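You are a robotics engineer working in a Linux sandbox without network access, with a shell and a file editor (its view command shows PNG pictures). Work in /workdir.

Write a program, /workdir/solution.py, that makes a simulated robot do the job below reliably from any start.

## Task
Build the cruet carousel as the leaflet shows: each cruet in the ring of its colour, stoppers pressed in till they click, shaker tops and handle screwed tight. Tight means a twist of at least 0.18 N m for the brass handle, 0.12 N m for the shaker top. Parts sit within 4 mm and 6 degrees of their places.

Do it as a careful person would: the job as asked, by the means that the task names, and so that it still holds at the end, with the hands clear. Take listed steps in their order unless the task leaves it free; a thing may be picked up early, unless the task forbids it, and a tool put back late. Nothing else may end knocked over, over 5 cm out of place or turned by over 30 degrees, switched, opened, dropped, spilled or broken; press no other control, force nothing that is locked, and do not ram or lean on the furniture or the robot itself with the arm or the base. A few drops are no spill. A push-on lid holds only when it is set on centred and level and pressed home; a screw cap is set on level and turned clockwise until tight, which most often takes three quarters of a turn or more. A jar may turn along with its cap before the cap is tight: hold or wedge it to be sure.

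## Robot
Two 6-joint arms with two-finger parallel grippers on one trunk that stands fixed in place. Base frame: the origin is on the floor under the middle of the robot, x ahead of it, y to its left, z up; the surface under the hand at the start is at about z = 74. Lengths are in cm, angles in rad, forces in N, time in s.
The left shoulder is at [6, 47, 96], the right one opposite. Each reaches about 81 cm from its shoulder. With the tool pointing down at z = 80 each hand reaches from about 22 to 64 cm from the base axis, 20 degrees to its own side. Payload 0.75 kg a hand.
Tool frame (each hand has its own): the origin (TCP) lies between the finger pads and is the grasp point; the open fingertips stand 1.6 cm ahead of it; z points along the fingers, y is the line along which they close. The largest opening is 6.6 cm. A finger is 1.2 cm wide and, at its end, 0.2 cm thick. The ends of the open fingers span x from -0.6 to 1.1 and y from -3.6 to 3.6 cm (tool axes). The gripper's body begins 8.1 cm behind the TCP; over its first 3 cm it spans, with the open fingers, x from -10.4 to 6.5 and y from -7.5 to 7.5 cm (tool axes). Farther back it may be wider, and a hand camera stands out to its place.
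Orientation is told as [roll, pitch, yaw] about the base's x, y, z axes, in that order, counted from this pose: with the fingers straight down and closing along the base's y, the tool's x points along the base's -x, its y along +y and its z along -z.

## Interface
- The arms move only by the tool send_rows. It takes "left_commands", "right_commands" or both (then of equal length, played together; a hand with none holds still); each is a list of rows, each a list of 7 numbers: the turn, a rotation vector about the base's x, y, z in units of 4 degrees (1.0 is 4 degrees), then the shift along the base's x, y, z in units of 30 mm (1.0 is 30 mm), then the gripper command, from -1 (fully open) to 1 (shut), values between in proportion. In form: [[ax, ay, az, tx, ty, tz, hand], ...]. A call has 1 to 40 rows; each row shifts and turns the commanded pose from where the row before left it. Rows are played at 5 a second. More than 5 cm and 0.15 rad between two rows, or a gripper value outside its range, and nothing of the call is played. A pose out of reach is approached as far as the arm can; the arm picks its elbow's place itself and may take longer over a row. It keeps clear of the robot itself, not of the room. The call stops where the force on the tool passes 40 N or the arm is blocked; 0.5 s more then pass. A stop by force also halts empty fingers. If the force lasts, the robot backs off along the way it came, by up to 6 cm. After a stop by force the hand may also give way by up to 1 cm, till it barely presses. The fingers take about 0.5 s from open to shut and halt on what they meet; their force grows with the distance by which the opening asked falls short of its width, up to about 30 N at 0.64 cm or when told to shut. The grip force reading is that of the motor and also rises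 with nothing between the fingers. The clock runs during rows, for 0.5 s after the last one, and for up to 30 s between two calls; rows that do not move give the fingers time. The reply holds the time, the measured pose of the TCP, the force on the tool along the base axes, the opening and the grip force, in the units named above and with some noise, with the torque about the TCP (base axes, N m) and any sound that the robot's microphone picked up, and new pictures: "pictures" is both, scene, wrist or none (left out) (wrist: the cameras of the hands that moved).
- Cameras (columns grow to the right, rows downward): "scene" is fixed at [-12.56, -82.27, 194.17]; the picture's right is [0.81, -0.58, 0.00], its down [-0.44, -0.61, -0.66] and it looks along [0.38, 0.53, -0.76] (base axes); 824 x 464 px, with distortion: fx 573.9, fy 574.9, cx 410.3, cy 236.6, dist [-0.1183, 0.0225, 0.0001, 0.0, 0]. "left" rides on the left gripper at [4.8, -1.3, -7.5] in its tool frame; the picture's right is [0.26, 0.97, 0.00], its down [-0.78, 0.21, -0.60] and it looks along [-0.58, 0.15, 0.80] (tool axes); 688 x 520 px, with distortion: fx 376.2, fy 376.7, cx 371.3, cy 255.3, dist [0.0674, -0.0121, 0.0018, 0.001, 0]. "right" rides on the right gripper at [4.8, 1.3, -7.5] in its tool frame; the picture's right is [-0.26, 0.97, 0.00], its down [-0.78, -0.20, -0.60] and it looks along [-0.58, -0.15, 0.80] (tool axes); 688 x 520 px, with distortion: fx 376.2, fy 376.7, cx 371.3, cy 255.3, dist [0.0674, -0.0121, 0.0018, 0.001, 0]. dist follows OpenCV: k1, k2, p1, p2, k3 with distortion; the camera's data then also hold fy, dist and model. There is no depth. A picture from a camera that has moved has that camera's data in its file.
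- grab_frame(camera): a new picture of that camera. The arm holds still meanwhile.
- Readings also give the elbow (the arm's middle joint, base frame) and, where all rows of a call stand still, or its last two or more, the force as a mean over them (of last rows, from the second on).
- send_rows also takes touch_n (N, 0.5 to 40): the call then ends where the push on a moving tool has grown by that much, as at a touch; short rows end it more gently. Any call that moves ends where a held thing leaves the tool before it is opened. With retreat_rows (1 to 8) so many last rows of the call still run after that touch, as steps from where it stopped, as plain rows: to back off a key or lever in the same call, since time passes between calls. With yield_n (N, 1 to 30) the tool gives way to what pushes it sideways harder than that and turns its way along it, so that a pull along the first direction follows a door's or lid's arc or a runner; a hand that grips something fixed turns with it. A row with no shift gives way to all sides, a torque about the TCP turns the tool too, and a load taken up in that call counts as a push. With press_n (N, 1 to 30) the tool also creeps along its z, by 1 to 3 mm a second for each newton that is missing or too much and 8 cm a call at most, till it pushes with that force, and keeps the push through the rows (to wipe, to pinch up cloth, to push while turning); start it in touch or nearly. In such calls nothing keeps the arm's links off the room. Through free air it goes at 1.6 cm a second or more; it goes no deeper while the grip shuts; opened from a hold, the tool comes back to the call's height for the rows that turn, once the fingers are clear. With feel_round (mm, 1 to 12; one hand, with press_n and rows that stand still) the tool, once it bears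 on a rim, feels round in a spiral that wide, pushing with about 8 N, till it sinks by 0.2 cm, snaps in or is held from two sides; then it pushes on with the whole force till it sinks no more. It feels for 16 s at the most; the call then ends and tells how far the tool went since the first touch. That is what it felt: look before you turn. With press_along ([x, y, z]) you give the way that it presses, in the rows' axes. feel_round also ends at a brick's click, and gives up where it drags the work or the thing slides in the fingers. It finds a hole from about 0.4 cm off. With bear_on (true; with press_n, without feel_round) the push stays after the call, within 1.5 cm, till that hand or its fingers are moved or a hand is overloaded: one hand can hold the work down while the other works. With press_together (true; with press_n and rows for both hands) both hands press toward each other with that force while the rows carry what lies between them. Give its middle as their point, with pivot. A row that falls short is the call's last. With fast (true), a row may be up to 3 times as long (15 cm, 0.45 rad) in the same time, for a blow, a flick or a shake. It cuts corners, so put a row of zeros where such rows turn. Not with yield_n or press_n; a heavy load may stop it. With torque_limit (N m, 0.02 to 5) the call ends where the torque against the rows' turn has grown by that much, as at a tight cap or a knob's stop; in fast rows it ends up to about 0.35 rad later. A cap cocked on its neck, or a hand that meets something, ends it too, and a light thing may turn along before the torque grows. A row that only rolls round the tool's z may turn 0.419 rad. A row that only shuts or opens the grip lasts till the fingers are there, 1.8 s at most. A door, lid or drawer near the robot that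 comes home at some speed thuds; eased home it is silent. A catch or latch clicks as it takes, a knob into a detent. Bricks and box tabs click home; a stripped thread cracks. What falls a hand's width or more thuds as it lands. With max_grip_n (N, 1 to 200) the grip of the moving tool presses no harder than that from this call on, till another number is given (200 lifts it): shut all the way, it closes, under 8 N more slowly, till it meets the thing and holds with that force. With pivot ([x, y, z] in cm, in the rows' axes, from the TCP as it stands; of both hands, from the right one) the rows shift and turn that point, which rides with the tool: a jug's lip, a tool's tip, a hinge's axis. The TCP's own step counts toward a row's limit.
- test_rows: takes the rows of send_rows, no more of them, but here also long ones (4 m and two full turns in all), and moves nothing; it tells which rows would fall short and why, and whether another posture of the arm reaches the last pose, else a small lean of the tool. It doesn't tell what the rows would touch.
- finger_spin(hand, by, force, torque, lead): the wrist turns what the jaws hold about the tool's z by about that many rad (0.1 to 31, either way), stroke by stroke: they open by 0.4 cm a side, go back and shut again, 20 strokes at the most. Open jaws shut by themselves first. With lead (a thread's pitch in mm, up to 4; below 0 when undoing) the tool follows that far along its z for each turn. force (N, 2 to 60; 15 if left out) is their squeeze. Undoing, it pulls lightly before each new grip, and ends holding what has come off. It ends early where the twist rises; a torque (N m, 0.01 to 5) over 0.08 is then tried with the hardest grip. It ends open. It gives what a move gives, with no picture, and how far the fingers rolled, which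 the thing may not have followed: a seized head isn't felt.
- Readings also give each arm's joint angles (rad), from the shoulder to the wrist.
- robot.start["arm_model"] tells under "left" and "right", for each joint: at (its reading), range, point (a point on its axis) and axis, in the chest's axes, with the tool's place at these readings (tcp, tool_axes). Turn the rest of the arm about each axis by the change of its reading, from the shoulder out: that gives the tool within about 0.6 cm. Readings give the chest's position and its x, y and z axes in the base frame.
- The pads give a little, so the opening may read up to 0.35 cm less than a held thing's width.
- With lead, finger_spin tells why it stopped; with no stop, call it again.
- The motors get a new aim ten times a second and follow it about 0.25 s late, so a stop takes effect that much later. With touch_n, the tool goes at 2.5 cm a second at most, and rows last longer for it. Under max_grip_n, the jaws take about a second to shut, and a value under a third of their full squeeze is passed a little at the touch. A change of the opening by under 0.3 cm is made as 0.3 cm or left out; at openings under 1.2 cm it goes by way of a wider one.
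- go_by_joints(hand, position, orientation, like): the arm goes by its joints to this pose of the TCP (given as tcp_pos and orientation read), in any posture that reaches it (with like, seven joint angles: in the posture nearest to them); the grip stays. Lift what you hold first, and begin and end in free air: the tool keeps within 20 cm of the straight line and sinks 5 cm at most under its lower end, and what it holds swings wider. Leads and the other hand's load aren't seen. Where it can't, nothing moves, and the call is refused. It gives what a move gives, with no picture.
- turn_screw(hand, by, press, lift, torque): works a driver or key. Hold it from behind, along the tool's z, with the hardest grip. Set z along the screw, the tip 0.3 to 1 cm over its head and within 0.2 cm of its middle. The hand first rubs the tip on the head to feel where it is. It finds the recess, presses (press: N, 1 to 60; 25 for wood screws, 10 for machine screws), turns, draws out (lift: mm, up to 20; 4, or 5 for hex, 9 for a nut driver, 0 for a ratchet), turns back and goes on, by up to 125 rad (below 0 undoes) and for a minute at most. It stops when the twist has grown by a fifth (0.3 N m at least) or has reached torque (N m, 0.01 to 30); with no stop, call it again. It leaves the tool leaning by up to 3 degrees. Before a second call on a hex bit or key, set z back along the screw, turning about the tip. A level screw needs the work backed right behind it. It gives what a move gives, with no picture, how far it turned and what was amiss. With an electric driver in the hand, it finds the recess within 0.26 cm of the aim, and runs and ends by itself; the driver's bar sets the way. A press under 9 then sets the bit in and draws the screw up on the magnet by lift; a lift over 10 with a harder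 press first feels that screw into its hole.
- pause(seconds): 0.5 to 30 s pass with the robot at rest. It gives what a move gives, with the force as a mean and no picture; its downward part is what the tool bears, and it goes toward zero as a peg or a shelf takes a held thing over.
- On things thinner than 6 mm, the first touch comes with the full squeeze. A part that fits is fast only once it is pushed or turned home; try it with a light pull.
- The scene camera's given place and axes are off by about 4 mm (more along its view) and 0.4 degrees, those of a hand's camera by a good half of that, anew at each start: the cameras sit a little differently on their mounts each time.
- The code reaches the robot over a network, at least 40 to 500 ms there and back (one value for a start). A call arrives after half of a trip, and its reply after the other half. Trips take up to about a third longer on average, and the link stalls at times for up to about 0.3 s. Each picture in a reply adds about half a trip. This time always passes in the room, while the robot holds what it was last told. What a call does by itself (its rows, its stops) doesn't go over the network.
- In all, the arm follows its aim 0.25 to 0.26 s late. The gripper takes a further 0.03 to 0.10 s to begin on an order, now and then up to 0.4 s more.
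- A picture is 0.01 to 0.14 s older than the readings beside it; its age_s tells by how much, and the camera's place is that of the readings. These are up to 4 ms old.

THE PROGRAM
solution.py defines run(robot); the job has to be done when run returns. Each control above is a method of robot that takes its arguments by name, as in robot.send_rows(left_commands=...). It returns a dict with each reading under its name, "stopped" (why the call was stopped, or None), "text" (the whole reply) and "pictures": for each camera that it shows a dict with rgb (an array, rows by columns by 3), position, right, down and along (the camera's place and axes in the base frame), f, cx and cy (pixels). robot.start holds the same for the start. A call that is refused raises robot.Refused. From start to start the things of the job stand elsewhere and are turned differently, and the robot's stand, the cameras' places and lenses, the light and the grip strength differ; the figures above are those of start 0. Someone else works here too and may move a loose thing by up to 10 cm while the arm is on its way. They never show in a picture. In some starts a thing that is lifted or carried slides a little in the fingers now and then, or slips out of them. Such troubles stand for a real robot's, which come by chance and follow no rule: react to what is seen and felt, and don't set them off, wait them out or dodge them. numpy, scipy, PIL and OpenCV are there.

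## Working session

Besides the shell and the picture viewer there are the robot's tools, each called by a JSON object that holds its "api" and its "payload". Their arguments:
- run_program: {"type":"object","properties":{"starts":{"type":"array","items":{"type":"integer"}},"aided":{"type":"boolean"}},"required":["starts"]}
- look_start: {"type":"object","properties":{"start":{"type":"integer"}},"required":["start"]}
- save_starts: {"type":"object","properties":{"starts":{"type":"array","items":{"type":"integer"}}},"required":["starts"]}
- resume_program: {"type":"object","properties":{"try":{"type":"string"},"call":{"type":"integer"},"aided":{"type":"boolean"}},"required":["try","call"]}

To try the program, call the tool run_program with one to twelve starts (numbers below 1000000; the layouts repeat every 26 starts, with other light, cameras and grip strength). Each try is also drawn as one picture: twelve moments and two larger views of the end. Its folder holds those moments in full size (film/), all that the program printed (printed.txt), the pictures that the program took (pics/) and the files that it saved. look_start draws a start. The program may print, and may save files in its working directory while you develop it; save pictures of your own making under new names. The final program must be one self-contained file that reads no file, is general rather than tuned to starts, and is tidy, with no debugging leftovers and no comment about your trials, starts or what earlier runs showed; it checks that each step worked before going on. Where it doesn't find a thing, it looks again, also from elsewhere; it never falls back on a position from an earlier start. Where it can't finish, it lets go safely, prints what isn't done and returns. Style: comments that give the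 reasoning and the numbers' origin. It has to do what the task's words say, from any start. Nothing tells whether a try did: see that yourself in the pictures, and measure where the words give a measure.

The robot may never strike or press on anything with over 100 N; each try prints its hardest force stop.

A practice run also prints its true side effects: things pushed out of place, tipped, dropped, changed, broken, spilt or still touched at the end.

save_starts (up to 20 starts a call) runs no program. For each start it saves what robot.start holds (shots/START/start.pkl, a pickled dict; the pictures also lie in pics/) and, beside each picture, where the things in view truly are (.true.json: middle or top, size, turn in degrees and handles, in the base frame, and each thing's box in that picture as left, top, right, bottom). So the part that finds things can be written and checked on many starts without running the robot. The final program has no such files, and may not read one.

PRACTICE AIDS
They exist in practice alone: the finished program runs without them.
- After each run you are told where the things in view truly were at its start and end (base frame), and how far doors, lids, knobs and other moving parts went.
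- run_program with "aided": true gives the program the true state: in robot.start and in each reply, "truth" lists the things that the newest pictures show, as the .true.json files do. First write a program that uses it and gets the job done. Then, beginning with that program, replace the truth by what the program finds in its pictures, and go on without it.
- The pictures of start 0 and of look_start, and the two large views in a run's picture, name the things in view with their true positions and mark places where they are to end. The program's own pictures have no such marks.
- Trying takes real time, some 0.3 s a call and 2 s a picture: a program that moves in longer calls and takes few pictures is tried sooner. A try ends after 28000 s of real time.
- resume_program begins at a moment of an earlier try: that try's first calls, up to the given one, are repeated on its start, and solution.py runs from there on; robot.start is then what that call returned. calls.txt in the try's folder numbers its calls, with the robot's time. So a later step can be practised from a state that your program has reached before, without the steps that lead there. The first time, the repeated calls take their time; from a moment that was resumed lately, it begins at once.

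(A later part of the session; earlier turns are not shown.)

```bash
cd /workdir/dev; W=200 ./lg 033.95 325 620 | grep -v " fit .*foot\|>hover\|<hover\|watch" | head -190
```

```text
 326 577.9 fit hand 0.28 [-0.2 0. 0. ]
 327 579.7 .push L miss [0. 0.9 1.7] F [0.8 0. 3. ] z 83.80
 328 581.5 .push L miss [-1.2 -0.2 -0.1] F [ 1.2 -0.3 2. ] z 80.80
 329 582.5 .push L miss [-0.9 -0.3 0.3] F [-1.2 0.6 3.1] z 80.30
 330 583.4 .shut w 2.52 grip 33.2
 331 584.4 >insert L seat[32.57 -0.7 81.68] .
 334 591.8 .approach L miss [2.1 0.1 1.2] F [1.1 0.1 1.3] z 89.97
 336 591.8 .look True hold [ 0.29 -0.01 5.53] tilt 1.3 w 2.52
 337 594.4 .approach L miss [-0.4 -0.8 1.6] F [-0.6 -0.4 1.1] z 89.04
 338 596.2 .approach L miss [-0.4 -0. -2.1] F [0. 1. 0.8] z 89.04
 339 597.1 .push L miss [-0.2 -0.9 6.2] F [0.3 0.5 9.1] z 88.19
 340 599.3 .approach L miss [-0.2 -0.1 3. ] F [ 0.9 -0.7 0.9] z 89.69
 342 599.3 .look True hold [0.35 0.01 5.53] tilt 0.4 w 2.52
 343 601.8 .approach L miss [-0.5 0.3 -1.8] F [ 0.4 -0.7 2.9] z 89.01
 344 602.9 .push L miss [ 0.3 -0.7 6.5] F [-4.7 7.7 7.9] z 88.16
 345 605.1 .approach L miss [1.4 0.9 0.3] F [ 1.1 -1.3 0.4] z 89.66
 347 605.1 .look True hold [ 0.42 -0.02 5.52] tilt 1.2 w 2.52
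 348 607.9 .approach L miss [-0.4 -1. -1.2] F [ 0. -0.4 0.5] z 88.99
 349 609.7 .approach L miss [-2.5 -1.4 1.8] F [0.2 0.1 1.7] z 88.99
 350 611.5 .approach L miss [-0. -0.1 1.2] F [-0.7 0.7 1.4] z 88.99
 351 612.4 .push L miss [ 1.1 -2.5 6.4] F [ 2.9 -5.3 12.5] z 88.14
 352 614.6 .approach L miss [ 2. -0.6 0.1] F [ 1.3 -0.9 1.2] z 89.64
 354 614.6 .look True hold [ 0.66 -0.01 5.14] tilt 3.6 w 2.48
 355 617.5 .approach L miss [-0.4 1.9 1.2] F [-0.9 3.6 6.3] z 88.66
 356 619.2 .approach L miss [ 1.6 -0.3 1.1] F [ 1.1 -1.5 7.8] z 88.66
 357 621.0 .approach L miss [-1.8 -0.5 1. ] F [ 1.9 -4.9 9.8] z 88.66
 358 622.7 .approach L miss [-0. 0.1 1.1] F [ 2.3 -0.9 8.2] z 88.66
 359 623.7 .push L miss [ 2.7 -4.8 9.2] F [ 3.1 -5.9 14.9] z 87.81
 360 625.9 .approach L miss [-0.7 -0.7 -3.6] F [ 0.2 -0.5 0.8] z 89.31
 362 625.9 .look True hold [ 1.49 -0.01 5.04] tilt 9.2 w 2.37
 363 629.0 .approach L miss [-0.9 1.5 1.6] F [ 0.9 -0.7 1. ] z 88.77
 364 630.8 .approach L miss [ 2.3 0.3 -0.1] F [ 2. -1.9 5.6] z 88.77
 365 632.6 .approach L miss [ 1.8 1. -0.3] F [ 0.5 -0.4 5. ] z 88.77
 366 634.4 .approach L miss [ 0.6 0.4 -0.1] F [0. 1.7 2.2] z 88.77
 367 635.3 .push L miss [ 3.5 -5.4 7.9] F [ 3.4 -4.4 11.3] z 87.92
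 368 637.5 .approach L miss [-1.6 -1.3 -0.6] F [ 0.2 -0.8 1.2] z 89.42
 370 637.5 .look True hold [2.24 0.03 4.77] tilt 9.6 w 2.37
 371 640.7 .approach L miss [-0.8 0.6 0.4] F [-0.5 2. 1. ] z 88.76
 372 642.5 .approach L miss [-0.8 -0.4 0.6] F [ 0.1 -0.9 1.1] z 88.76
 373 643.5 .push L miss [ 1.8 -3.9 7.9] F [ 1.8 -3.7 9.2] z 87.91
 374 645.2 .approach L miss [ 1. 0.4 -0.5] F [ 0.8 -0.5 1.7] z 89.41
 376 645.2 .look True hold [2.4 0.03 4.79] tilt 0.9 w 2.37
 377 647.6 .approach L miss [1.2 0.8 0.4] F [ 0.5 -0.3 1.6] z 88.90
 378 649.4 .approach L miss [-1.5 0.9 1.1] F [ 0.9 -0.5 1.6] z 88.90
 379 651.1 .approach L miss [-0.1 0.6 -1. ] F [ 1.8 -1. 1.4] z 88.90
 380 652.1 .push L miss [ 1.7 -1.9 6.3] F [0.5 0.6 7. ] z 88.05
 380 652.1 PRINT Looking again, since the handle does not go in.
 380 652.1 == STEP 16 check cpu 93 MB 298 min 18.8
 380 652.1 >put_back L
 381 653.0 >put_down L [47.8 28. 74.5]/3.14 .
 383 657.9 fit hand 0.40 [-0.6 0.5 0. ]
 383 657.9 .look True hold [2.54 0.01 4.62] tilt 0.9 w 2.37
 384 659.8 .approach L miss [1. 1.3 0.6] F [ 0.9 -0.8 2.8] z 80.36
 385 661.2 .push L miss [ 2.8 -0.8 5.6] F [-5.4 2.6 10. ] z 79.56
 396 676.6 .read_rings ['soy', 'vinegar', 'chilli', 'salt', 'pepper']
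 396 676.6 fit coll 0.76 [-0.1 -0.3 0.9]
 396 676.6 .measure collar True off [-0.1 -0.3 1.1] tilt 2.7
 396 676.6 == STEP 17 mount a handle cpu 94 MB 298 min 19.5
 396 676.6 >mount handle[47.8 27.91 74.5 ] seat[32.55 -0.49 81.68] plan(2.32 l 0.00)
 396 676.6 >pick handle[47.8 27.91 74.5 ] plan(2.32 l 0.00)
 398 680.8 fit hand 0.34 [-0.5 -0.1 0. ]
 399 682.0 .push L miss [ 1.7 -0.6 1.2] F [ 1. -0.1 2.1] z 83.80
 400 683.8 .push L miss [-1.2 1.2 -0.3] F [ 0.5 -0.4 2.9] z 80.80
 401 684.8 .push L miss [-0.3 0.8 -1.2] F [-4.7 2.7 1.8] z 80.30
 402 685.8 .shut w 2.52 grip 33.1
 403 686.7 >insert L seat[32.55 -0.49 81.68] .
 406 694.5 .approach L miss [ 1.2 -3.5 -1.9] F [-0.1 0.1 0.8] z 89.84
 408 694.5 .look True hold [ 0.37 -0.11 5.57] tilt 1.6 w 2.52
 409 697.3 .approach L miss [-1.2 0.3 -1. ] F [ 0.6 -1.5 1.3] z 89.09
 410 699.0 .approach L miss [ 0.1 -1.6 -0.9] F [-2.4 5. -0.5] z 89.09
 411 700.9 .approach L miss [-0.4 -0.6 -0.5] F [-5. 8. -1.2] z 89.09
 412 701.9 .push L miss [-0. -2.1 4.5] F [ 2.3 -5.2 9.1] z 88.24
 413 704.0 .approach L miss [-0.3 1. 1.2] F [-1.8 3.5 -1.2] z 89.74
 415 704.0 .look True hold [ 0.47 -0.1 5.48] tilt 0.3 w 2.52
 416 706.5 .approach L miss [-0.4 1.3 1. ] F [0.2 0.1 0.9] z 88.86
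 417 708.3 .approach L miss [ 1.4 -2. 1.1] F [ 0.3 -1.2 1. ] z 88.86
 418 710.0 .approach L miss [-0.1 -1.4 -1.6] F [-1.8 4.1 1.8] z 88.86
 419 711.8 .approach L miss [0.9 1.1 0.7] F [-0.5 2.6 0.4] z 88.86
 420 713.5 .approach L miss [ 1. -0.5 -0. ] F [ 0.7 -1.2 1.1] z 88.86
 421 715.3 .approach L miss [ 0.6 -2.4 2. ] F [ 0.4 -0.1 0.5] z 88.86
 422 717.3 .approach L miss [-1.8 -0.5 -0. ] F [-3.7 7.7 -1.7] z 88.86
 423 718.2 .push L miss [-1. -4. 6.8] F [ 3.2 -7.7 11.4] z 88.01
 424 720.6 .approach L miss [-0.4 -1.3 0.6] F [ 0.3 -1.3 1. ] z 89.51
 426 720.6 .look True hold [ 0.59 -0.03 5.52] tilt 1.1 w 2.52
 427 723.2 .approach L miss [ 1.1 0.9 -1.6] F [-4. 6.8 -1.2] z 88.96
 428 725.0 .approach L miss [-0.6 0. 0.2] F [0.1 1.2 0.8] z 88.96
 429 726.0 .push L miss [ 0.6 -3.1 5.5] F [ 4.3 -8.2 12.2] z 88.11
 430 728.1 .approach L miss [1.2 1.1 2.1] F [ 0.2 -0.5 0.7] z 89.61
 432 728.1 .look True hold [0.87 0. 4.99] tilt 5.5 w 2.52
 433 731.5 .approach L miss [ 3. -0.9 1.1] F [ 3.4 -4.5 8.9] z 88.57
 434 733.2 .approach L miss [1. 3.2 1.1] F [-0.3 4.1 5.1] z 88.57
 435 735.1 .approach L miss [-0.5 -3.4 1.1] F [ 2.7 -4.2 9.9] z 88.57
 436 736.8 .approach L miss [-0.9 -0.5 0.7] F [-0.4 0.3 6.1] z 88.57
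 437 738.6 .approach L miss [0.2 0.4 1. ] F [0.9 0.3 8.8] z 88.57
 438 739.5 .push L miss [ 3.4 -4.5 9. ] F [ 2.5 -1.6 14.9] z 87.72
 439 741.7 .approach L miss [-4.4 0.3 -4.4] F [-0.4 -0.1 1.1] z 89.22
 441 741.7 .look True hold [ 1.55 -0.01 4.89] tilt 9.7 w 2.52
 442 745.0 .approach L miss [0.9 0.1 0. ] F [ 0.4 -0.1 2.7] z 88.66
 443 745.9 .push L miss [ 2.1 -1.5 8.1] F [-2.2 4.7 9. ] z 87.81
 444 747.7 .approach L miss [ 0.3 -1.6 -0.5] F [-1.1 2.4 -0.1] z 89.31
 446 747.7 .look True hold [ 1.68 -0.02 4.88] tilt 0.4 w 2.52
 447 750.5 .approach L miss [0.2 1.4 1.9] F [ 1.1 -1. 1.2] z 88.52
 448 752.3 .approach L miss [1. 0.1 1.2] F [-0.2 1.6 4.3] z 88.52
 449 754.0 .approach L miss [ 0.3 -0.3 1.3] F [-0.1 0.7 1.8] z 88.52
 450 755.0 .push L miss [ 2.9 -4.5 9.3] F [ 2.8 -2.1 11.2] z 87.67
 451 756.8 .approach L miss [ 0.1 0.3 -1.5] F [ 0.8 -0.9 2.2] z 89.17
 453 756.8 .look True hold [1.8 0.02 4.79] tilt 1.2 w 2.52
 454 759.8 .approach L miss [1.3 0.7 0.4] F [-0.2 1.8 3.9] z 88.59
 455 761.5 .approach L miss [-0.4 0.2 0.7] F [ 0.2 -0.1 3.1] z 88.59
 456 762.5 .push L miss [ 2.7 -4.3 8.9] F [ 1.4 -1.1 9.1] z 87.74
 456 762.5 PRINT Looking again, since the handle does not go in.
 456 762.5 == STEP 18 check cpu 100 MB 298 min 22.1
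 456 762.5 >put_back L
 457 763.3 >put_down L [41.8 24. 74.5]/3.14 .
 459 767.4 fit hand 0.28 [ 0.3 -0.1 -1.2]
 459 767.4 fit hand 0.29 [-0.2 0.1 0.6]
 459 767.4 .look True hold [2.08 0.02 5.11] tilt 0.3 w 2.52
 460 769.5 .approach L miss [ 0.5 0.7 -3. ] F [-1.3 1.4 0.8] z 80.59
 461 770.5 .push L miss [2.1 0.2 2.9] F [-3.1 3.8 6.5] z 79.79
 472 786.4 fit coll 0.73 [-0.4 -0.2 1.3]
 472 786.4 .measure collar True off [-0.4 -0.2 1.5] tilt 2.0
 472 786.4 == STEP 19 mount a handle cpu 101 MB 298 min 22.8
 472 786.4 >mount handle[41.9 24.01 74.5 ] seat[32.53 -0.47 81.68] plan(2.32 l 0.00)
 472 786.4 >pick handle[41.9 24.01 74.5 ] plan(2.32 l 0.00)
 474 789.2 fit hand 0.28 [-1.6 0.4 0. ]
 475 790.6 .push L miss [ 1. -1.1 2.2] F [ 0.6 -1. 2.6] z 83.80
 476 792.5 .push L miss [-0.9 -1.5 -0.9] F [ 0.8 -0.4 2.8] z 80.80
 477 793.7 .push L miss [1.1 0.8 0.2] F [ 0.5 -0.3 3.4] z 80.30
 478 794.6 .shut w 2.52 grip 33.0
 479 795.6 >insert L seat[32.53 -0.47 81.68] .
 482 803.7 .approach L miss [1.6 0.7 2.6] F [ 0.6 -0.4 1.1] z 89.96
 484 803.7 .look True hold [ 0.3 -0.09 5.71] tilt 2.4 w 2.52
 485 806.2 .approach L miss [-0.6 -0.4 0. ] F [ 0.1 -0.7 1.6] z 89.19
 486 807.2 .push L miss [ 0.3 -3.5 5.2] F [ 1.6 -3.5 9.4] z 88.34
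 487 809.4 .approach L miss [-0.3 -1.4 -2. ] F [-0.1 -0.5 1.8] z 89.84
 489 809.4 .look True hold [ 0.62 -0.1 5.25] tilt 3.7 w 2.52
 490 812.1 .approach L miss [-0.1 -0.4 2.4] F [-0.5 -1.9 0. ] z 88.76
 491 813.5 .push L miss [ 2. -3.6 9.4] F [ 2.7 -6.3 14.3] z 87.91
 492 815.7 .approach L miss [1.2 1.8 0.3] F [ 1.3 -0.9 1.1] z 89.41
 494 815.7 .look True hold [ 1.02 -0.1 5.12] tilt 4.3 w 2.52
 495 818.5 .approach L miss [1. 0.3 1.8] F [-0.7 1.2 5.3] z 88.71
 496 820.3 .approach L miss [ 0.5 -2. 1.7] F [ 2.1 -3. 8.4] z 88.71
 497 822.1 .approach L miss [3. 0.1 1.6] F [1.4 0.7 7.4] z 88.71
 498 823.8 .approach L miss [ 3.8 -1.1 1.5] F [ 2.3 -3.1 7.8] z 88.71
 499 825.6 .approach L miss [1.4 0.8 0.9] F [ 1.9 -0.1 8.1] z 88.71
 500 827.4 .approach L miss [1.3 1.1 0.9] F [ 3.9 -3.5 8.4] z 88.71
 501 829.2 .approach L miss [ 0.7 -1.1 0.6] F [ 1.3 -1.7 8.8] z 88.71
 502 830.1 .push L miss [ 2.4 -4.4 8.6] F [ 1.7 -2.5 12.8] z 87.86
 503 832.3 .approach L miss [-3.4 2.2 -1.9] F [ 0.8 -0.1 1.6] z 89.36
 505 832.3 .look False hold [ 1.02 -0.1 5.12] tilt 0.6 w 2.37
 505 832.3 PRINT Looking again, since the handle does not lie in the hand as it should.
 505 832.3 == STEP 20 check cpu 105 MB 298 min 24.1
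 505 832.3 >put_back L
 506 834.1 >put_down L [47.8 28. 74.5]/3.14 .
 508 838.5 fit hand 0.20 [0.1 0.7 0.9]
 508 838.5 fit hand 0.31 [ 1.3 0.3 -0.7]
 508 838.5 .look True hold [ 2.45 -0.01 4.75] tilt 16.8 w 2.37
 509 841.6 .approach L miss [-2.3 0.4 -1.1] F [1.1 1. 1.4] z 80.44
 510 843.0 .push L miss [ 3.1 -1.8 5.7] F [-5.4 2.3 9. ] z 79.64
 521 858.3 fit coll 0.75 [-0. -0.3 1.2]
 521 858.3 .measure collar True off [-0. -0.3 1.4] tilt 2.6
 521 858.3 == STEP 21 mount a handle cpu 106 MB 298 min 24.7
 521 858.3 >mount handle[47.97 27.8 74.5 ] seat[32.54 -0.49 81.68] plan(2.32 l 0.00)
 521 858.3 >pick handle[47.97 27.8 74.5 ] plan(2.32 l 0.00)
 523 861.8 fit hand 0.31 [-0.2 0.3 0. ]
 524 863.0 .push L miss [ 0.8 -1.3 2.1] F [-0.3 -1.3 2.8] z 83.80
 525 864.8 .push L miss [-0.4 0.4 0. ] F [ 0.3 -0.4 2.6] z 80.80
 526 866.0 .push L miss [-0.3 1. -0.8] F [-0.8 0.1 2.5] z 80.30
 527 867.0 .shut w 2.37 grip 32.8
 528 867.9 >insert L seat[32.54 -0.49 81.68] .
 531 875.5 .approach L miss [ 2. -1.6 1.3] F [ 0.2 -0.2 1.1] z 89.79
 533 875.5 .look True hold [ 0.31 -0.07 5.44] tilt 1.7 w 2.37
 534 877.9 .approach L miss [-2.4 -0.1 0.5] F [ 0.1 -0.4 0.9] z 88.93
 535 879.6 .approach L miss [-0.8 0.1 0.3] F [-0.6 -1.1 1.3] z 88.93
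 536 880.6 .push L miss [-0.6 -0.7 5.7] F [-4.2 9.4 8.5] z 88.08
 537 882.8 .approach L miss [-2.4 -0.3 -0.9] F [ 0.9 -0.7 1.9] z 89.58
 539 882.8 .look True hold [ 0.41 -0.09 4.97] tilt 1.3 w 2.37
 540 885.3 .approach L miss [ 1.5 -0.2 1.8] F [ 1.3 -1.3 7.3] z 88.49
 541 887.1 .approach L miss [ 0.8 -0.2 1.7] F [ 1. -1.3 5.9] z 88.49
 542 888.4 .push L miss [ 2.6 -4. 9.8] F [-1.3 2.4 12. ] z 87.64
 543 890.6 .approach L miss [-1. 0.5 -1.8] F [ 0.3 -0.3 2.2] z 89.14
 545 890.6 .look True hold [ 0.76 -0.05 5. ] tilt 5.0 w 2.37
 546 893.1 .approach L miss [ 0.3 -0.6 0.9] F [ 1.3 -0.8 6.3] z 88.53
 547 894.1 .push L miss [ 1.7 -2.9 9.1] F [ 1.6 -3.8 14.1] z 87.68
 548 896.2 .approach L miss [ 1.2 1.6 -1.2] F [ 0.4 -0.1 1.8] z 89.18
 550 896.2 .look True hold [1.05 0.02 4.89] tilt 4.3 w 2.37
 551 898.9 .approach L miss [ 0.5 -0.4 1.4] F [-0.2 -0.6 1.1] z 88.50
 552 899.9 .push L miss [ 2.4 -5.1 9.1] F [ 2.6 -5.3 13.1] z 87.65
 553 901.6 .approach L miss [-1.6 -0.3 -0.5] F [ 0.4 -1.3 1.4] z 89.15
 555 901.6 .look True hold [1.39 0.07 5.11] tilt 0.6 w 2.37
```

```bash
cd /workdir; wc -l src/*; ls runs | tail -30
```

```text
   160 src/a_kin.py
   151 src/b_view.py
    95 src/c_calib.py
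   328 src/d_shape.py
    60 src/e_parts.py
   267 src/f_find.py
   313 src/g_arm.py
   128 src/h_plan.py
   178 src/i_work.py
   201 src/j_scout.py
   215 src/k_carousel.py
   244 src/l_hands.py
   302 src/m_turn.py
   239 src/z_run.py
  2881 total
030_start0
030_start9
031_start0
031_start11
031_start13
031_start14
031_start18
031_start20
031_start5
031_start9
032_start55
032_start57
032_start59
032_start60
032_start61
032_start62
032_start63
032_start64
032_start66
032_start71
033_start101
033_start103
033_start78
033_start80
033_start82
033_start93
033_start95
033_start96
033_start98
033_start99
```

```bash
cd /workdir; cat src/i_work.py
```

```text
OVER_TRAYS = TRAY + 9.0 + TIP_Z  # with the tool this high, the fingertips pass over the tallest loose part
LEVEL = 1.43  # the lean of a hand that lies level: its camera then clears a tray, and its housing the other hand


class Bench:
    """What stands where, and the hands' ways between it."""

    def __init__(self, link):
        self.link = link
        self.arms = self.left, self.right = Arm(link, "left"), Arm(link, "right")
        self.observer = None  # the arm whose camera watches the other's work
        self.holder = None  # the arm that holds a shaker for the other
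        self.forget()

    def forget(self):
        self.things, self.trays = [], []
        # As posts: the table, and the plate that the arms stand on, which ends at x = 20 with its top at 83.3.
        self.fixtures = np.array([[45.0, 0.0, 200.0, TABLE], [20.6 - 1000.0, 0.0, 1000.0, 83.5]])

    def other(self, arm):
        return self.left if arm is self.right else self.right

    def add_fixtures(self, points, radius, top):
        each = np.ones(len(points))
        self.fixtures = np.r_[self.fixtures, np.c_[points[:, :2], each * radius, each * top]]

    def posts(self, *left_out):
        held = [arm.held for arm in self.arms]
        posts = [self.fixtures] + [t.posts() for t in self.things if t not in (*held, *left_out)]
        if self.holder:
            x, y, z = self.holder.pose().apply(BODY_POINTS).T
            posts.append(np.c_[x, y, np.ones(len(x)), z + 0.5])
        return np.concatenate(posts)

    def clearance(self, arm, pose, posts):
        """How far the hand is from the posts: with what it holds, or empty at any opening, as that may change."""
        if arm.held:
            points = [BODY_POINTS, finger_points(arm.opening), arm.hold.apply(arm.held.skin())]
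        else:
            points = [BODY_POINTS] + [finger_points(opening) for opening in (0.0, FULL_OPENING / 2, FULL_OPENING)]
        return gap(pose.apply(np.concatenate(points)), posts)

    def clear_above(self, arm, pose, room=1.2):
        """The lowest pose straight above this one that leaves the hand that much room."""
        posts = self.posts()
        for rise in np.arange(0.0, 25.0, 0.5):
            if self.clearance(arm, pose.shifted(UP * rise), posts) >= room:
                break
        return pose.shifted(UP * rise)

    def rise(self, arm):
        """Lifts the hand straight up till it is clear of everything."""
        arm.move(arm.within_reach(self.clear_above(arm, arm.pose())), pace=1.2)

    def route(self, arm, goal):
        """Poses on the way to goal: straight up, and over at the lowest height that is clear."""
        ends, posts = (arm.pose(), goal), self.posts()
        lowest = min(end.p[2] for end in ends)
        # Someone may have moved a part: the empty hand keeps above them all.
        for level in (lowest if arm.held else max(lowest, OVER_TRAYS)) + np.arange(0.0, 30.0, 1.5):
            tops = [arm.within_reach(end.shifted(UP * (level - end.p[2]))) if level > end.p[2] else end for end in ends]
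            first = arm.joints() if tops[0] is ends[0] else arm.joints_for(tops[0])
            last = arm.joints_for(tops[1])
            if first is None or last is None:
                continue
            poses = [arm.chain.true_pose(q) for q in arm.way(first, last, 2.0)]
            # The arm strays by up to a centimetre on a long way, less so near its ends.
            rooms = [0.9 + 0.3 * min(np.linalg.norm(pose.p - end.p) for end in ends) for pose in poses]
            if all(self.clearance(arm, pose, posts) > min(2.0, room) for pose, room in zip(poses, rooms)):
                return [top for top, end in zip(tops, ends) if top is not end]
        raise Trouble("no clear way for the %s hand" % arm.side)

    def travel(self, arm, goal):
        other = self.other(arm)
        if self.observer is arm:
            self.observer = None
            # Where the hands have crossed, the one that came last has to leave first.
            if (arm.pose().p[1] - other.pose().p[1]) * arm.sign < 10.0:
                self.park(other)
        arm.move(*self.route(arm, goal), goal)

    def park(self, arm, bend=1.0):
        """Takes a hand to its own side, out of the other's way and above the tray, and bends its wrist as given."""
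        rests = {1.0: Pose([33.0, 40.0 * arm.sign, 97.0], attitude(0.0)),
                 -1.0: Pose([52.0, 38.0 * arm.sign, 99.0], attitude(-0.2 * arm.sign, LEVEL))}
        if np.linalg.norm(arm.pose().p - rests[arm.bend].p) > 3.0:
            self.travel(arm, rests[arm.bend])
        if arm.bend != bend:
            arm.bend_over(rests[bend])

    def make_way(self, arm, point):
        """Parks the other hand unless it is well to its own side of a point that this one is going to."""
        other = self.other(arm)
        if (other.pose().p[1] - point[1]) * other.sign < 24.0:
            self.park(other)

    def watch(self, worker, point, poses):
        """Sets the other hand's camera to see a point from another side, while the worker is in these poses.

        One camera alone tells a distance along its view only by size.
        """
        arm, posts = self.other(worker), self.posts()
        if arm is self.holder:
            return
        hand = cKDTree(np.concatenate([pose.apply(np.r_[BODY_POINTS, finger_points(5.0)]) for pose in poses]))
        ring = np.array([point + heading(a) for a in np.arange(12) * math.pi / 6])
        around = [thing for thing in self.things if thing is not worker.held and 2.5 < thing.away(point) < 20]
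        tool, best = poses[0], (-math.inf, None)
        arm.ask_opening(FULL_OPENING)
        for distance, lean, swing in itertools.product((27.0, 33.0), (0.55, 0.3), (0.0, 0.35, -0.35, 0.7, -0.7)):
            pose = arm.facing(point, distance, arm.bearing(point) + swing, lean)
            if arm.reach_left(pose) < 1.0 or arm.joints_for(pose) is None or self.clearance(arm, pose, posts) < 2.5:
                continue
            eye = pose.apply(arm.eye)
            hidden = [thing.blocks(ring, eye) for thing in around]
            hidden += [hull_blocks(planes, tool.local(ring), tool.local(eye), 0.1) for planes in hand_hulls(3.0)]
            apart = hand.query(pose.apply(np.r_[BODY_POINTS, finger_points(FULL_OPENING)]))[0].min()
            angle = np.linalg.norm(np.cross(unit(eye - point), unit(tool.apply(worker.eye) - point)))
            merit = (0.5 * angle - np.any(hidden, axis=0).mean() - 0.03 * distance - 0.15 * abs(swing)
                     + min(0.0, apart - 5.0) - 0.01 * np.linalg.norm(pose.p - arm.pose().p))
            best = max(best, (merit, pose), key=lambda b: b[0])
        if best[0] < -3.0:
            return self.park(arm)
        if np.linalg.norm(best[1].p - arm.pose().p) > 1.5:
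            if (worker.pose().p[1] - best[1].p[1]) * worker.sign < 21.0:
                self.park(worker)
            self.travel(arm, best[1])
        self.observer = arm

    def views(self, arm):
        """New pictures of this hand's camera and, if it is watching, the other's."""
        views = [arm.look()]
        if self.observer is self.other(arm):
            views.append(self.observer.look())
            views[1].other_hands.append((views[0].tool, hand_hulls(arm.opening)))
        if self.holder:
            views[0].other_hands.append((self.holder.pose(), hand_hulls(self.holder.opening)))
        if arm.held:
            arm.held.pose = views[0].tool @ arm.hold
        return views

    def view_of(self, point, distance, swing=0.0):
        """A picture of a place from the nearer hand, as steeply from above as it reaches; [] if none does."""
        for arm in sorted(self.arms, key=lambda a: a.distance(point)):
            arm.ask_opening(FULL_OPENING)
            for lean in (-0.25, 0.0, 0.2, 0.4, 0.6, 0.8):
                pose = self.clear_above(arm, arm.facing(point, distance, arm.bearing(point) + swing, lean), 2.5)
                if arm.reach_left(pose) > 1.0 and arm.joints_for(pose) is not None:
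                    self.make_way(arm, pose.p)
                    self.travel(arm, pose)
                    self.observer = None
                    return [arm.look()]
        return []

    def plan(self, thing, frames, rise):
        """The best way to take a part and to put it into one of these frames, coming down by rise."""
        best, kind = Plan(), thing.kind
        around, own = self.posts(thing), thing.posts()
        if thing.upright() and frames[0].tilt() < 0.1:
            grips = [(grip_pose(kind, lean), lean) for lean in (0.0, 0.15, 0.3, 0.45, 0.6, 0.75, 0.9, 1.05)]
        else:  # a turn is best shared evenly between taking and putting
            even = (thing.pose.tilt() + frames[0].tilt()) / 2
            grips = [(side_grip(kind, sign * (even + more)), abs(more))
                     for more in (0.0, 0.12, -0.12, 0.3, -0.3, 0.5, -0.5) for sign in (1, -1)]
        for spare, (grip, cost), arm in itertools.product(SPARES, grips, self.arms):
            cost, openings = cost + SPARES[spare], (GRIPS[kind][0], open_for(kind, spare))
            if best.merit > 2.4 - cost:  # more than any stances can give
                continue
            merit, take = best_stance(arm, frames_of(thing), grip, openings, around, own, 6.0)
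            if merit + 1.25 - cost > best.merit and take:
                more, put = best_stance(arm, frames, grip, [GRIPS[kind][0] + RELEASE], around, None, rise)
                # Either stance touching something spoils the plan.
                merit = merit + more - cost + 3.0 * (min(merit, 0.0) + min(more, 0.0))
                if merit > best.merit:
                    best = Plan(merit, arm, grip, openings[1], take, put)
        return best
```

```bash
cd /workdir; cat src/l_hands.py
```

```text
def slides(tool, part, reach, swing):
    """The twists by which a part can have slid between the pads: along them, and about the line between them."""
    spins = np.outer(np.arange(-round(swing / 0.08), round(swing / 0.08) + 1) * 0.08, tool.R[:, 1])
    shifts = shift_grid(tool.R[:, 0], tool.R[:, 2], reach, max(0.07, reach / 10))
    return np.concatenate([shifts + np.r_[np.cross(spin, part.pose.p - tool.p), spin] for spin in spins])


def swung(pose, centre, angle):
    """A pose turned about the upright line through centre."""
    R = turn(UP * angle)
    return Pose(centre - R @ centre, R) @ pose


class Hands:
    """Taking parts, and putting them down or into their seats."""

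    def __init__(self, robot):
        self.bench = Bench(Link(robot))
        self.scout, self.carousel = Scout(self.bench), Carousel(self.bench)

    def over(self, arm, goal):
        """A pose for the empty hand well above another."""
        top = self.bench.clear_above(arm, goal)
        return arm.within_reach(top.shifted(UP * max(0.0, OVER_TRAYS - top.p[2])))

    def sight(self, thing, views):
        """Finds a loose part close to where it was."""
        things = self.bench.things
        if thing.kind != "ball":
            scan([thing], shift_grid(X_AXIS, Y_AXIS, 0.6, 0.08), views, things)
        if len(thing.pieces) > 1:
            find_spin(thing, views)
        # The hand may shade a ball's glint; if it has gone, the fingers will tell.
        if fit([([thing], (0.25, 0.25, 0, 0, 0, 0.08))], views, things)[thing] < SEEN and thing.kind != "ball":
            self.scout.miss(thing)
            raise Trouble("the %s is not where it was" % thing.kind)

    def see_carousel(self, views):
        if not self.carousel.see(views):
            raise Trouble("the carousel is not where it was")

    def come_down(self, arm, pose):
        """Lowers the empty hand. The joints' friction can pass for a touch, but not three times over."""
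        blocked = (arm.lower(pose, pace=1.5, touch_n=20) or arm.pose().p[2] > pose.p[2] + 1.0 for _ in range(3))
        if arm.pose().p[2] > pose.p[2] and all(blocked):
            raise Trouble("the %s hand met something on its way down" % arm.side)

    def close_on(self, arm, kind, goal, force):
        """Lowers the open hand onto a part and grips it.

        It comes down in stages that each make up for the last one's miss: some parts offer only 7 mm to grip.
        """
        over = arm.within_reach(self.bench.clear_above(arm, goal))
        self.come_down(arm, over)
        for _ in range(2):  # with as little as 5 mm to spare, a finger that comes down at a slant lands on the part
            if np.linalg.norm((arm.pose().apply(UP * TIP_Z) - over.apply(UP * TIP_Z))[:2]) > 0.35:
                arm.lower(over, pace=1.0)
        self.come_down(arm, goal.shifted(UP * 0.5))
        for _ in range(2):
            if arm.pose().p[2] > goal.p[2] + 0.15:
                arm.lower(goal, pace=0.3)
        arm.shut(force)
        if abs(arm.width - GRIPS[kind][0] + 0.15) > 0.4:  # the pads give by up to 3.5 mm
            raise Trouble("the fingers missed the %s" % kind)

    def pick(self, thing, plan):
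        arm, bench, goal = plan.arm, self.bench, plan.take @ plan.grip
        # The camera looks ahead of the fingers, so a hand that leans outward has the part below its picture.
        blind = self.over(arm, goal).local(thing.middle())[0] > 2.5
        if blind:
            self.sight(thing, bench.view_of(thing.middle(), 23.0))
        bench.make_way(arm, thing.middle())
        arm.ask_opening(plan.opening)
        bench.travel(arm, self.over(arm, goal))
        if not blind:
            self.sight(thing, [arm.look()])
        frame = min(frames_of(thing), key=lambda f: np.linalg.norm(f.R - plan.take.R))
        if plan.opening < open_for(thing.kind):
            arm.line_up(arm.within_reach(bench.clear_above(arm, frame @ plan.grip)), 0.12)
        force = 20 if thing.kind == "ball" else 30  # a ball can squirt out
        try:
            self.close_on(arm, thing.kind, frame @ plan.grip, force)
        except Trouble:
            self.scout.miss(thing)
            raise
        arm.held, arm.hold = thing, arm.pose().inverse() @ thing.pose
        arm.hold.p[1] -= arm.hold.apply(UP * GRIPS[thing.kind][2])[1]  # the fingers have centred it
        bench.rise(arm)

    def let_go(self, arm):
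        """Opens the fingers to where they have most room, lest one of them drags the part along, and lifts the hand."""
        arm.relax()
        pose = arm.pose()
        if arm.held:
            arm.held.pose, arm.held = arm.held_pose(), None
        if arm.grip == 1.0:
            posts = self.bench.posts()
            posts = posts[posts[:, 3] > pose.apply(UP * TIP_Z)[2] + 0.3]
            widths = np.minimum(arm.opening + RELEASE * np.array([1.0, 1.4, 1.9, 2.4]), FULL_OPENING)
            arm.set_opening(max(widths, key=lambda width: gap(pose.apply(finger_points(width)), posts)))
        self.bench.rise(arm)

    def look(self, arm, host=None):
        """Measures how the part lies in the hand and, in the same pictures, where its host is.

        Tells whether the part shows in the hand about as it was taken.
        """
        views, things, part = self.bench.views(arm), self.bench.things, arm.held
        loose = [([part], (0.1, 0.1, 0.1, 0.03, 0.03, 0.03))]
        if host:
            self.see_carousel(views)
            loose.append((self.carousel.parts(), (0.05, 0.05, 0.03, 0.003, 0.003, 0.01)))
            if host.kind in CRUETS:  # it has 1.3 mm of play in its ring
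                scan([host], shift_grid(X_AXIS, Y_AXIS, 0.22, 0.05), views, things)
                loose.append(([host], (0.08, 0.08, 0.03, 0.005, 0.005, 0)))
        tool, trials = views[0].tool, []
        # If it shows poorly, it may have slid in the fingers; but a wide search also finds more by chance.
        for reach, swing, chance in ((0.4, 0.0, 0.0), (1.2, 0.5, 0.04)):
            part.pose = tool @ arm.hold
            if part.kind != "ball":
                scan([part], slides(tool, part, reach, swing), views, things)
            share = fit(loose, views, things, (4, 3, 2, 2), True)[part]
            trials.append((share - chance, tool.inverse() @ part.pose))
            if share > LIKELY:
                break
        share, hold = max(trials, key=lambda trial: trial[0])
        if share > SEEN:
            arm.hold = hold
        return share > SEEN or part.kind == "ball"

    def passes(self, arm, seat, R, catch, aside):
        """Pushes the part 5 mm past a height at which it could catch; tells whether it went."""
        arm.push(arm.holding_at(seat.place(catch - 0.5) + aside, R), pace=0.5)
        x, y, z = arm.held_pose().p - seat.place()
        return z < catch - 0.17 and math.hypot(x, y) < 0.5

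    def insert(self, arm, seat, R):
        """Brings the held part into its seat, with the hand's axes near R."""
        bench, entry = self.bench, seat.catches[0]
        near = arm.holding_at(seat.place(entry + 2.5), R)
        bench.watch(arm, seat.place(entry), [near.shifted(-UP * 2.0), near.shifted(UP * 4.0)])
        top = arm.within_reach(bench.clear_above(arm, near))
        bench.travel(arm, top)
        if top.p[2] > near.p[2] + 0.6:  # the way down passes close by other parts
            self.look(arm, seat.host)
        for attempt in range(7):
            arm.approach(arm.holding_at(seat.place(entry + 1.0), R), pace=1.5)
            if not self.look(arm, seat.host):
                raise Trouble("the %s does not lie in the hand as it should" % arm.held.kind)
            # After two failures the pictures may be off by a millimetre: try all round.
            aside = heading(2.4 * attempt) * (0.12 if attempt > 1 else 0.0)
            arm.line_up(arm.holding_at(seat.place(entry + 0.35) + aside, R), seat.tolerance)
            if all(self.passes(arm, seat, R, catch, aside) for catch in seat.catches):
                arm.push(arm.holding_at(seat.place(seat.lowest) + aside, R), pace=0.6)
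                # One that stays 4 mm above its rest is cocked; if it does so thrice, it is the height that errs.
                if arm.held_pose().p[2] < seat.place(seat.lowest + 0.65)[2] or attempt > 1:
                    return
        raise Trouble("the %s does not go in" % arm.held.kind)

    def mount(self, thing, seat, plan):
        """Takes a part to its seat, and makes sure that it stays there."""
        arm = plan.arm
        self.pick(thing, plan)
        self.bench.link.clicked = False
        self.insert(arm, seat, (plan.put @ plan.grip).R)
        self.let_go(arm)
        if not self.carousel.takes(self.bench.views(arm), thing, seat):
            self.scout.miss(thing)
            raise Trouble("the %s does not show in its seat" % thing.kind)

    def free_spots(self, thing, arms):
        """The roomiest places on the trays for a part, preferably near it and in easy reach of one of the arms."""
        bench = self.bench
        grid = np.array([(x, y, 0.0) for x in np.arange(-14, 15.0) for y in np.arange(-13, 14.0)])
        spots = np.concatenate([tray.pose.apply(grid) for tray in bench.trays])
        spots[:, 2] = TRAY
        posts = bench.posts(thing)
        posts = posts[posts[:, 3] > TRAY + 0.2]
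        room = (np.linalg.norm(spots[:, None, :2] - posts[:, :2], axis=2) - posts[:, 2]).min(axis=1) - thing.size
        far = np.min([arm.distance(spots) for arm in arms], axis=0)
        merit = np.minimum(room, 4.0) - 0.04 * thing.away(spots) - 0.1 * np.abs(far - 46.0) - 100.0 * (room < 0.3)
        best = []
        while len(best) < 3 and (not best or merit.max() > -50.0):
            best.append(spots[merit.argmax()])
            merit[np.linalg.norm(spots - best[-1], axis=1) < 4.0] = -math.inf
        return best

    def put_down(self, arm, frame, R):
        """Sets the held part down in a frame, with the hand's axes near R."""
        bench, thing, axis = self.bench, arm.held, frame.R[:, 2]
        bench.make_way(arm, frame.p)
        bench.observer = None
        bench.travel(arm, arm.within_reach(bench.clear_above(arm, arm.holding_at(frame.p, R, axis), 2.0)))
        known = self.look(arm)
        arm.approach(arm.holding_at(frame.p + UP * 0.6, R, axis), pace=1.2)
        arm.push(arm.holding_at(frame.p - UP * 0.2, R, axis), pace=0.3)
        self.let_go(arm)
        thing.pose = Pose([*thing.pose.p[:2], frame.p[2]], frame.R)
        if not known:  # a search will tell which way up it is
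            self.scout.miss(thing)

    def put_back(self, arm):
        """Returns the held part to a tray, the way up that it is."""
        thing = arm.held
        self.bench.rise(arm)
        thing.pose = arm.held_pose()
        rest = min(rests(thing.kind), key=lambda r: abs(r.tilt() - thing.pose.tilt()))
        frames = [resting(thing.kind, rest, spot, k * math.pi / 12)
                  for spot in self.free_spots(thing, [arm]) for k in range(24)]
        x, y, _ = thing.pose.R[:, 2]
        grip = Pose(thing.pose.p, turn(UP * math.atan2(y, x)) @ rest.R).inverse() @ arm.pose()
        _, frame = best_stance(arm, frames, grip, [arm.opening + RELEASE], self.bench.posts(), None, 3.0)
        if frame is None:
            raise Trouble("there is no place for the %s" % thing.kind)
        self.put_down(arm, frame, (frame @ grip).R)

    def set_up(self, thing, make_room=True):
        """Moves a part one step nearer to standing upright in a roomy place.

        One that is upside down, or lies where the hand can't raise it, is first laid down crosswise to
        the arm: there the wrist can lean either way. If it is hemmed in, a neighbour is moved instead.
        """
        bench, spots, now = self.bench, self.free_spots(thing, self.bench.arms), thing.pose
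        stood = [frame for spot in spots for frame in frames_at(spot)]
        plan = Plan() if thing.inverted() else bench.plan(thing, stood, 3.0)
        for spot, yaw in itertools.product(spots, (1.8, -1.8, 1.2, -1.2, 2.4, -2.4)):
            if plan.sound() or thing.upright():
                break
            bearing = min(bench.arms, key=lambda arm: arm.distance(spot)).bearing(spot)
            laid = thing.pose = resting(thing.kind, rests(thing.kind)[1], spot, bearing + yaw)
            raisable, thing.pose = bench.plan(thing, stood, 3.0).sound(), now
            if raisable:
                plan = max(plan, bench.plan(thing, frames_at(laid.p, laid.R[:, 2]), 3.0), key=lambda p: p.merit)
        if not plan.bearable():
            others = [t for t in bench.things if t.upright() and t is not thing and t not in self.carousel.parts()]
            others = [t for t in others if t.away(thing.middle()) < t.radius + 10.0]  # the hand's body is that wide
            if not (others and make_room):
                self.scout.miss(thing)  # it may have been mistaken, so it is searched for anew
                raise Trouble("there is no clear grip for the %s" % thing.kind)
            return self.set_up(max(others, key=lambda t: t.height - t.away(thing.middle())), False)
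        self.pick(thing, plan)
        self.put_down(plan.arm, plan.put, (plan.put @ plan.grip).R)
```

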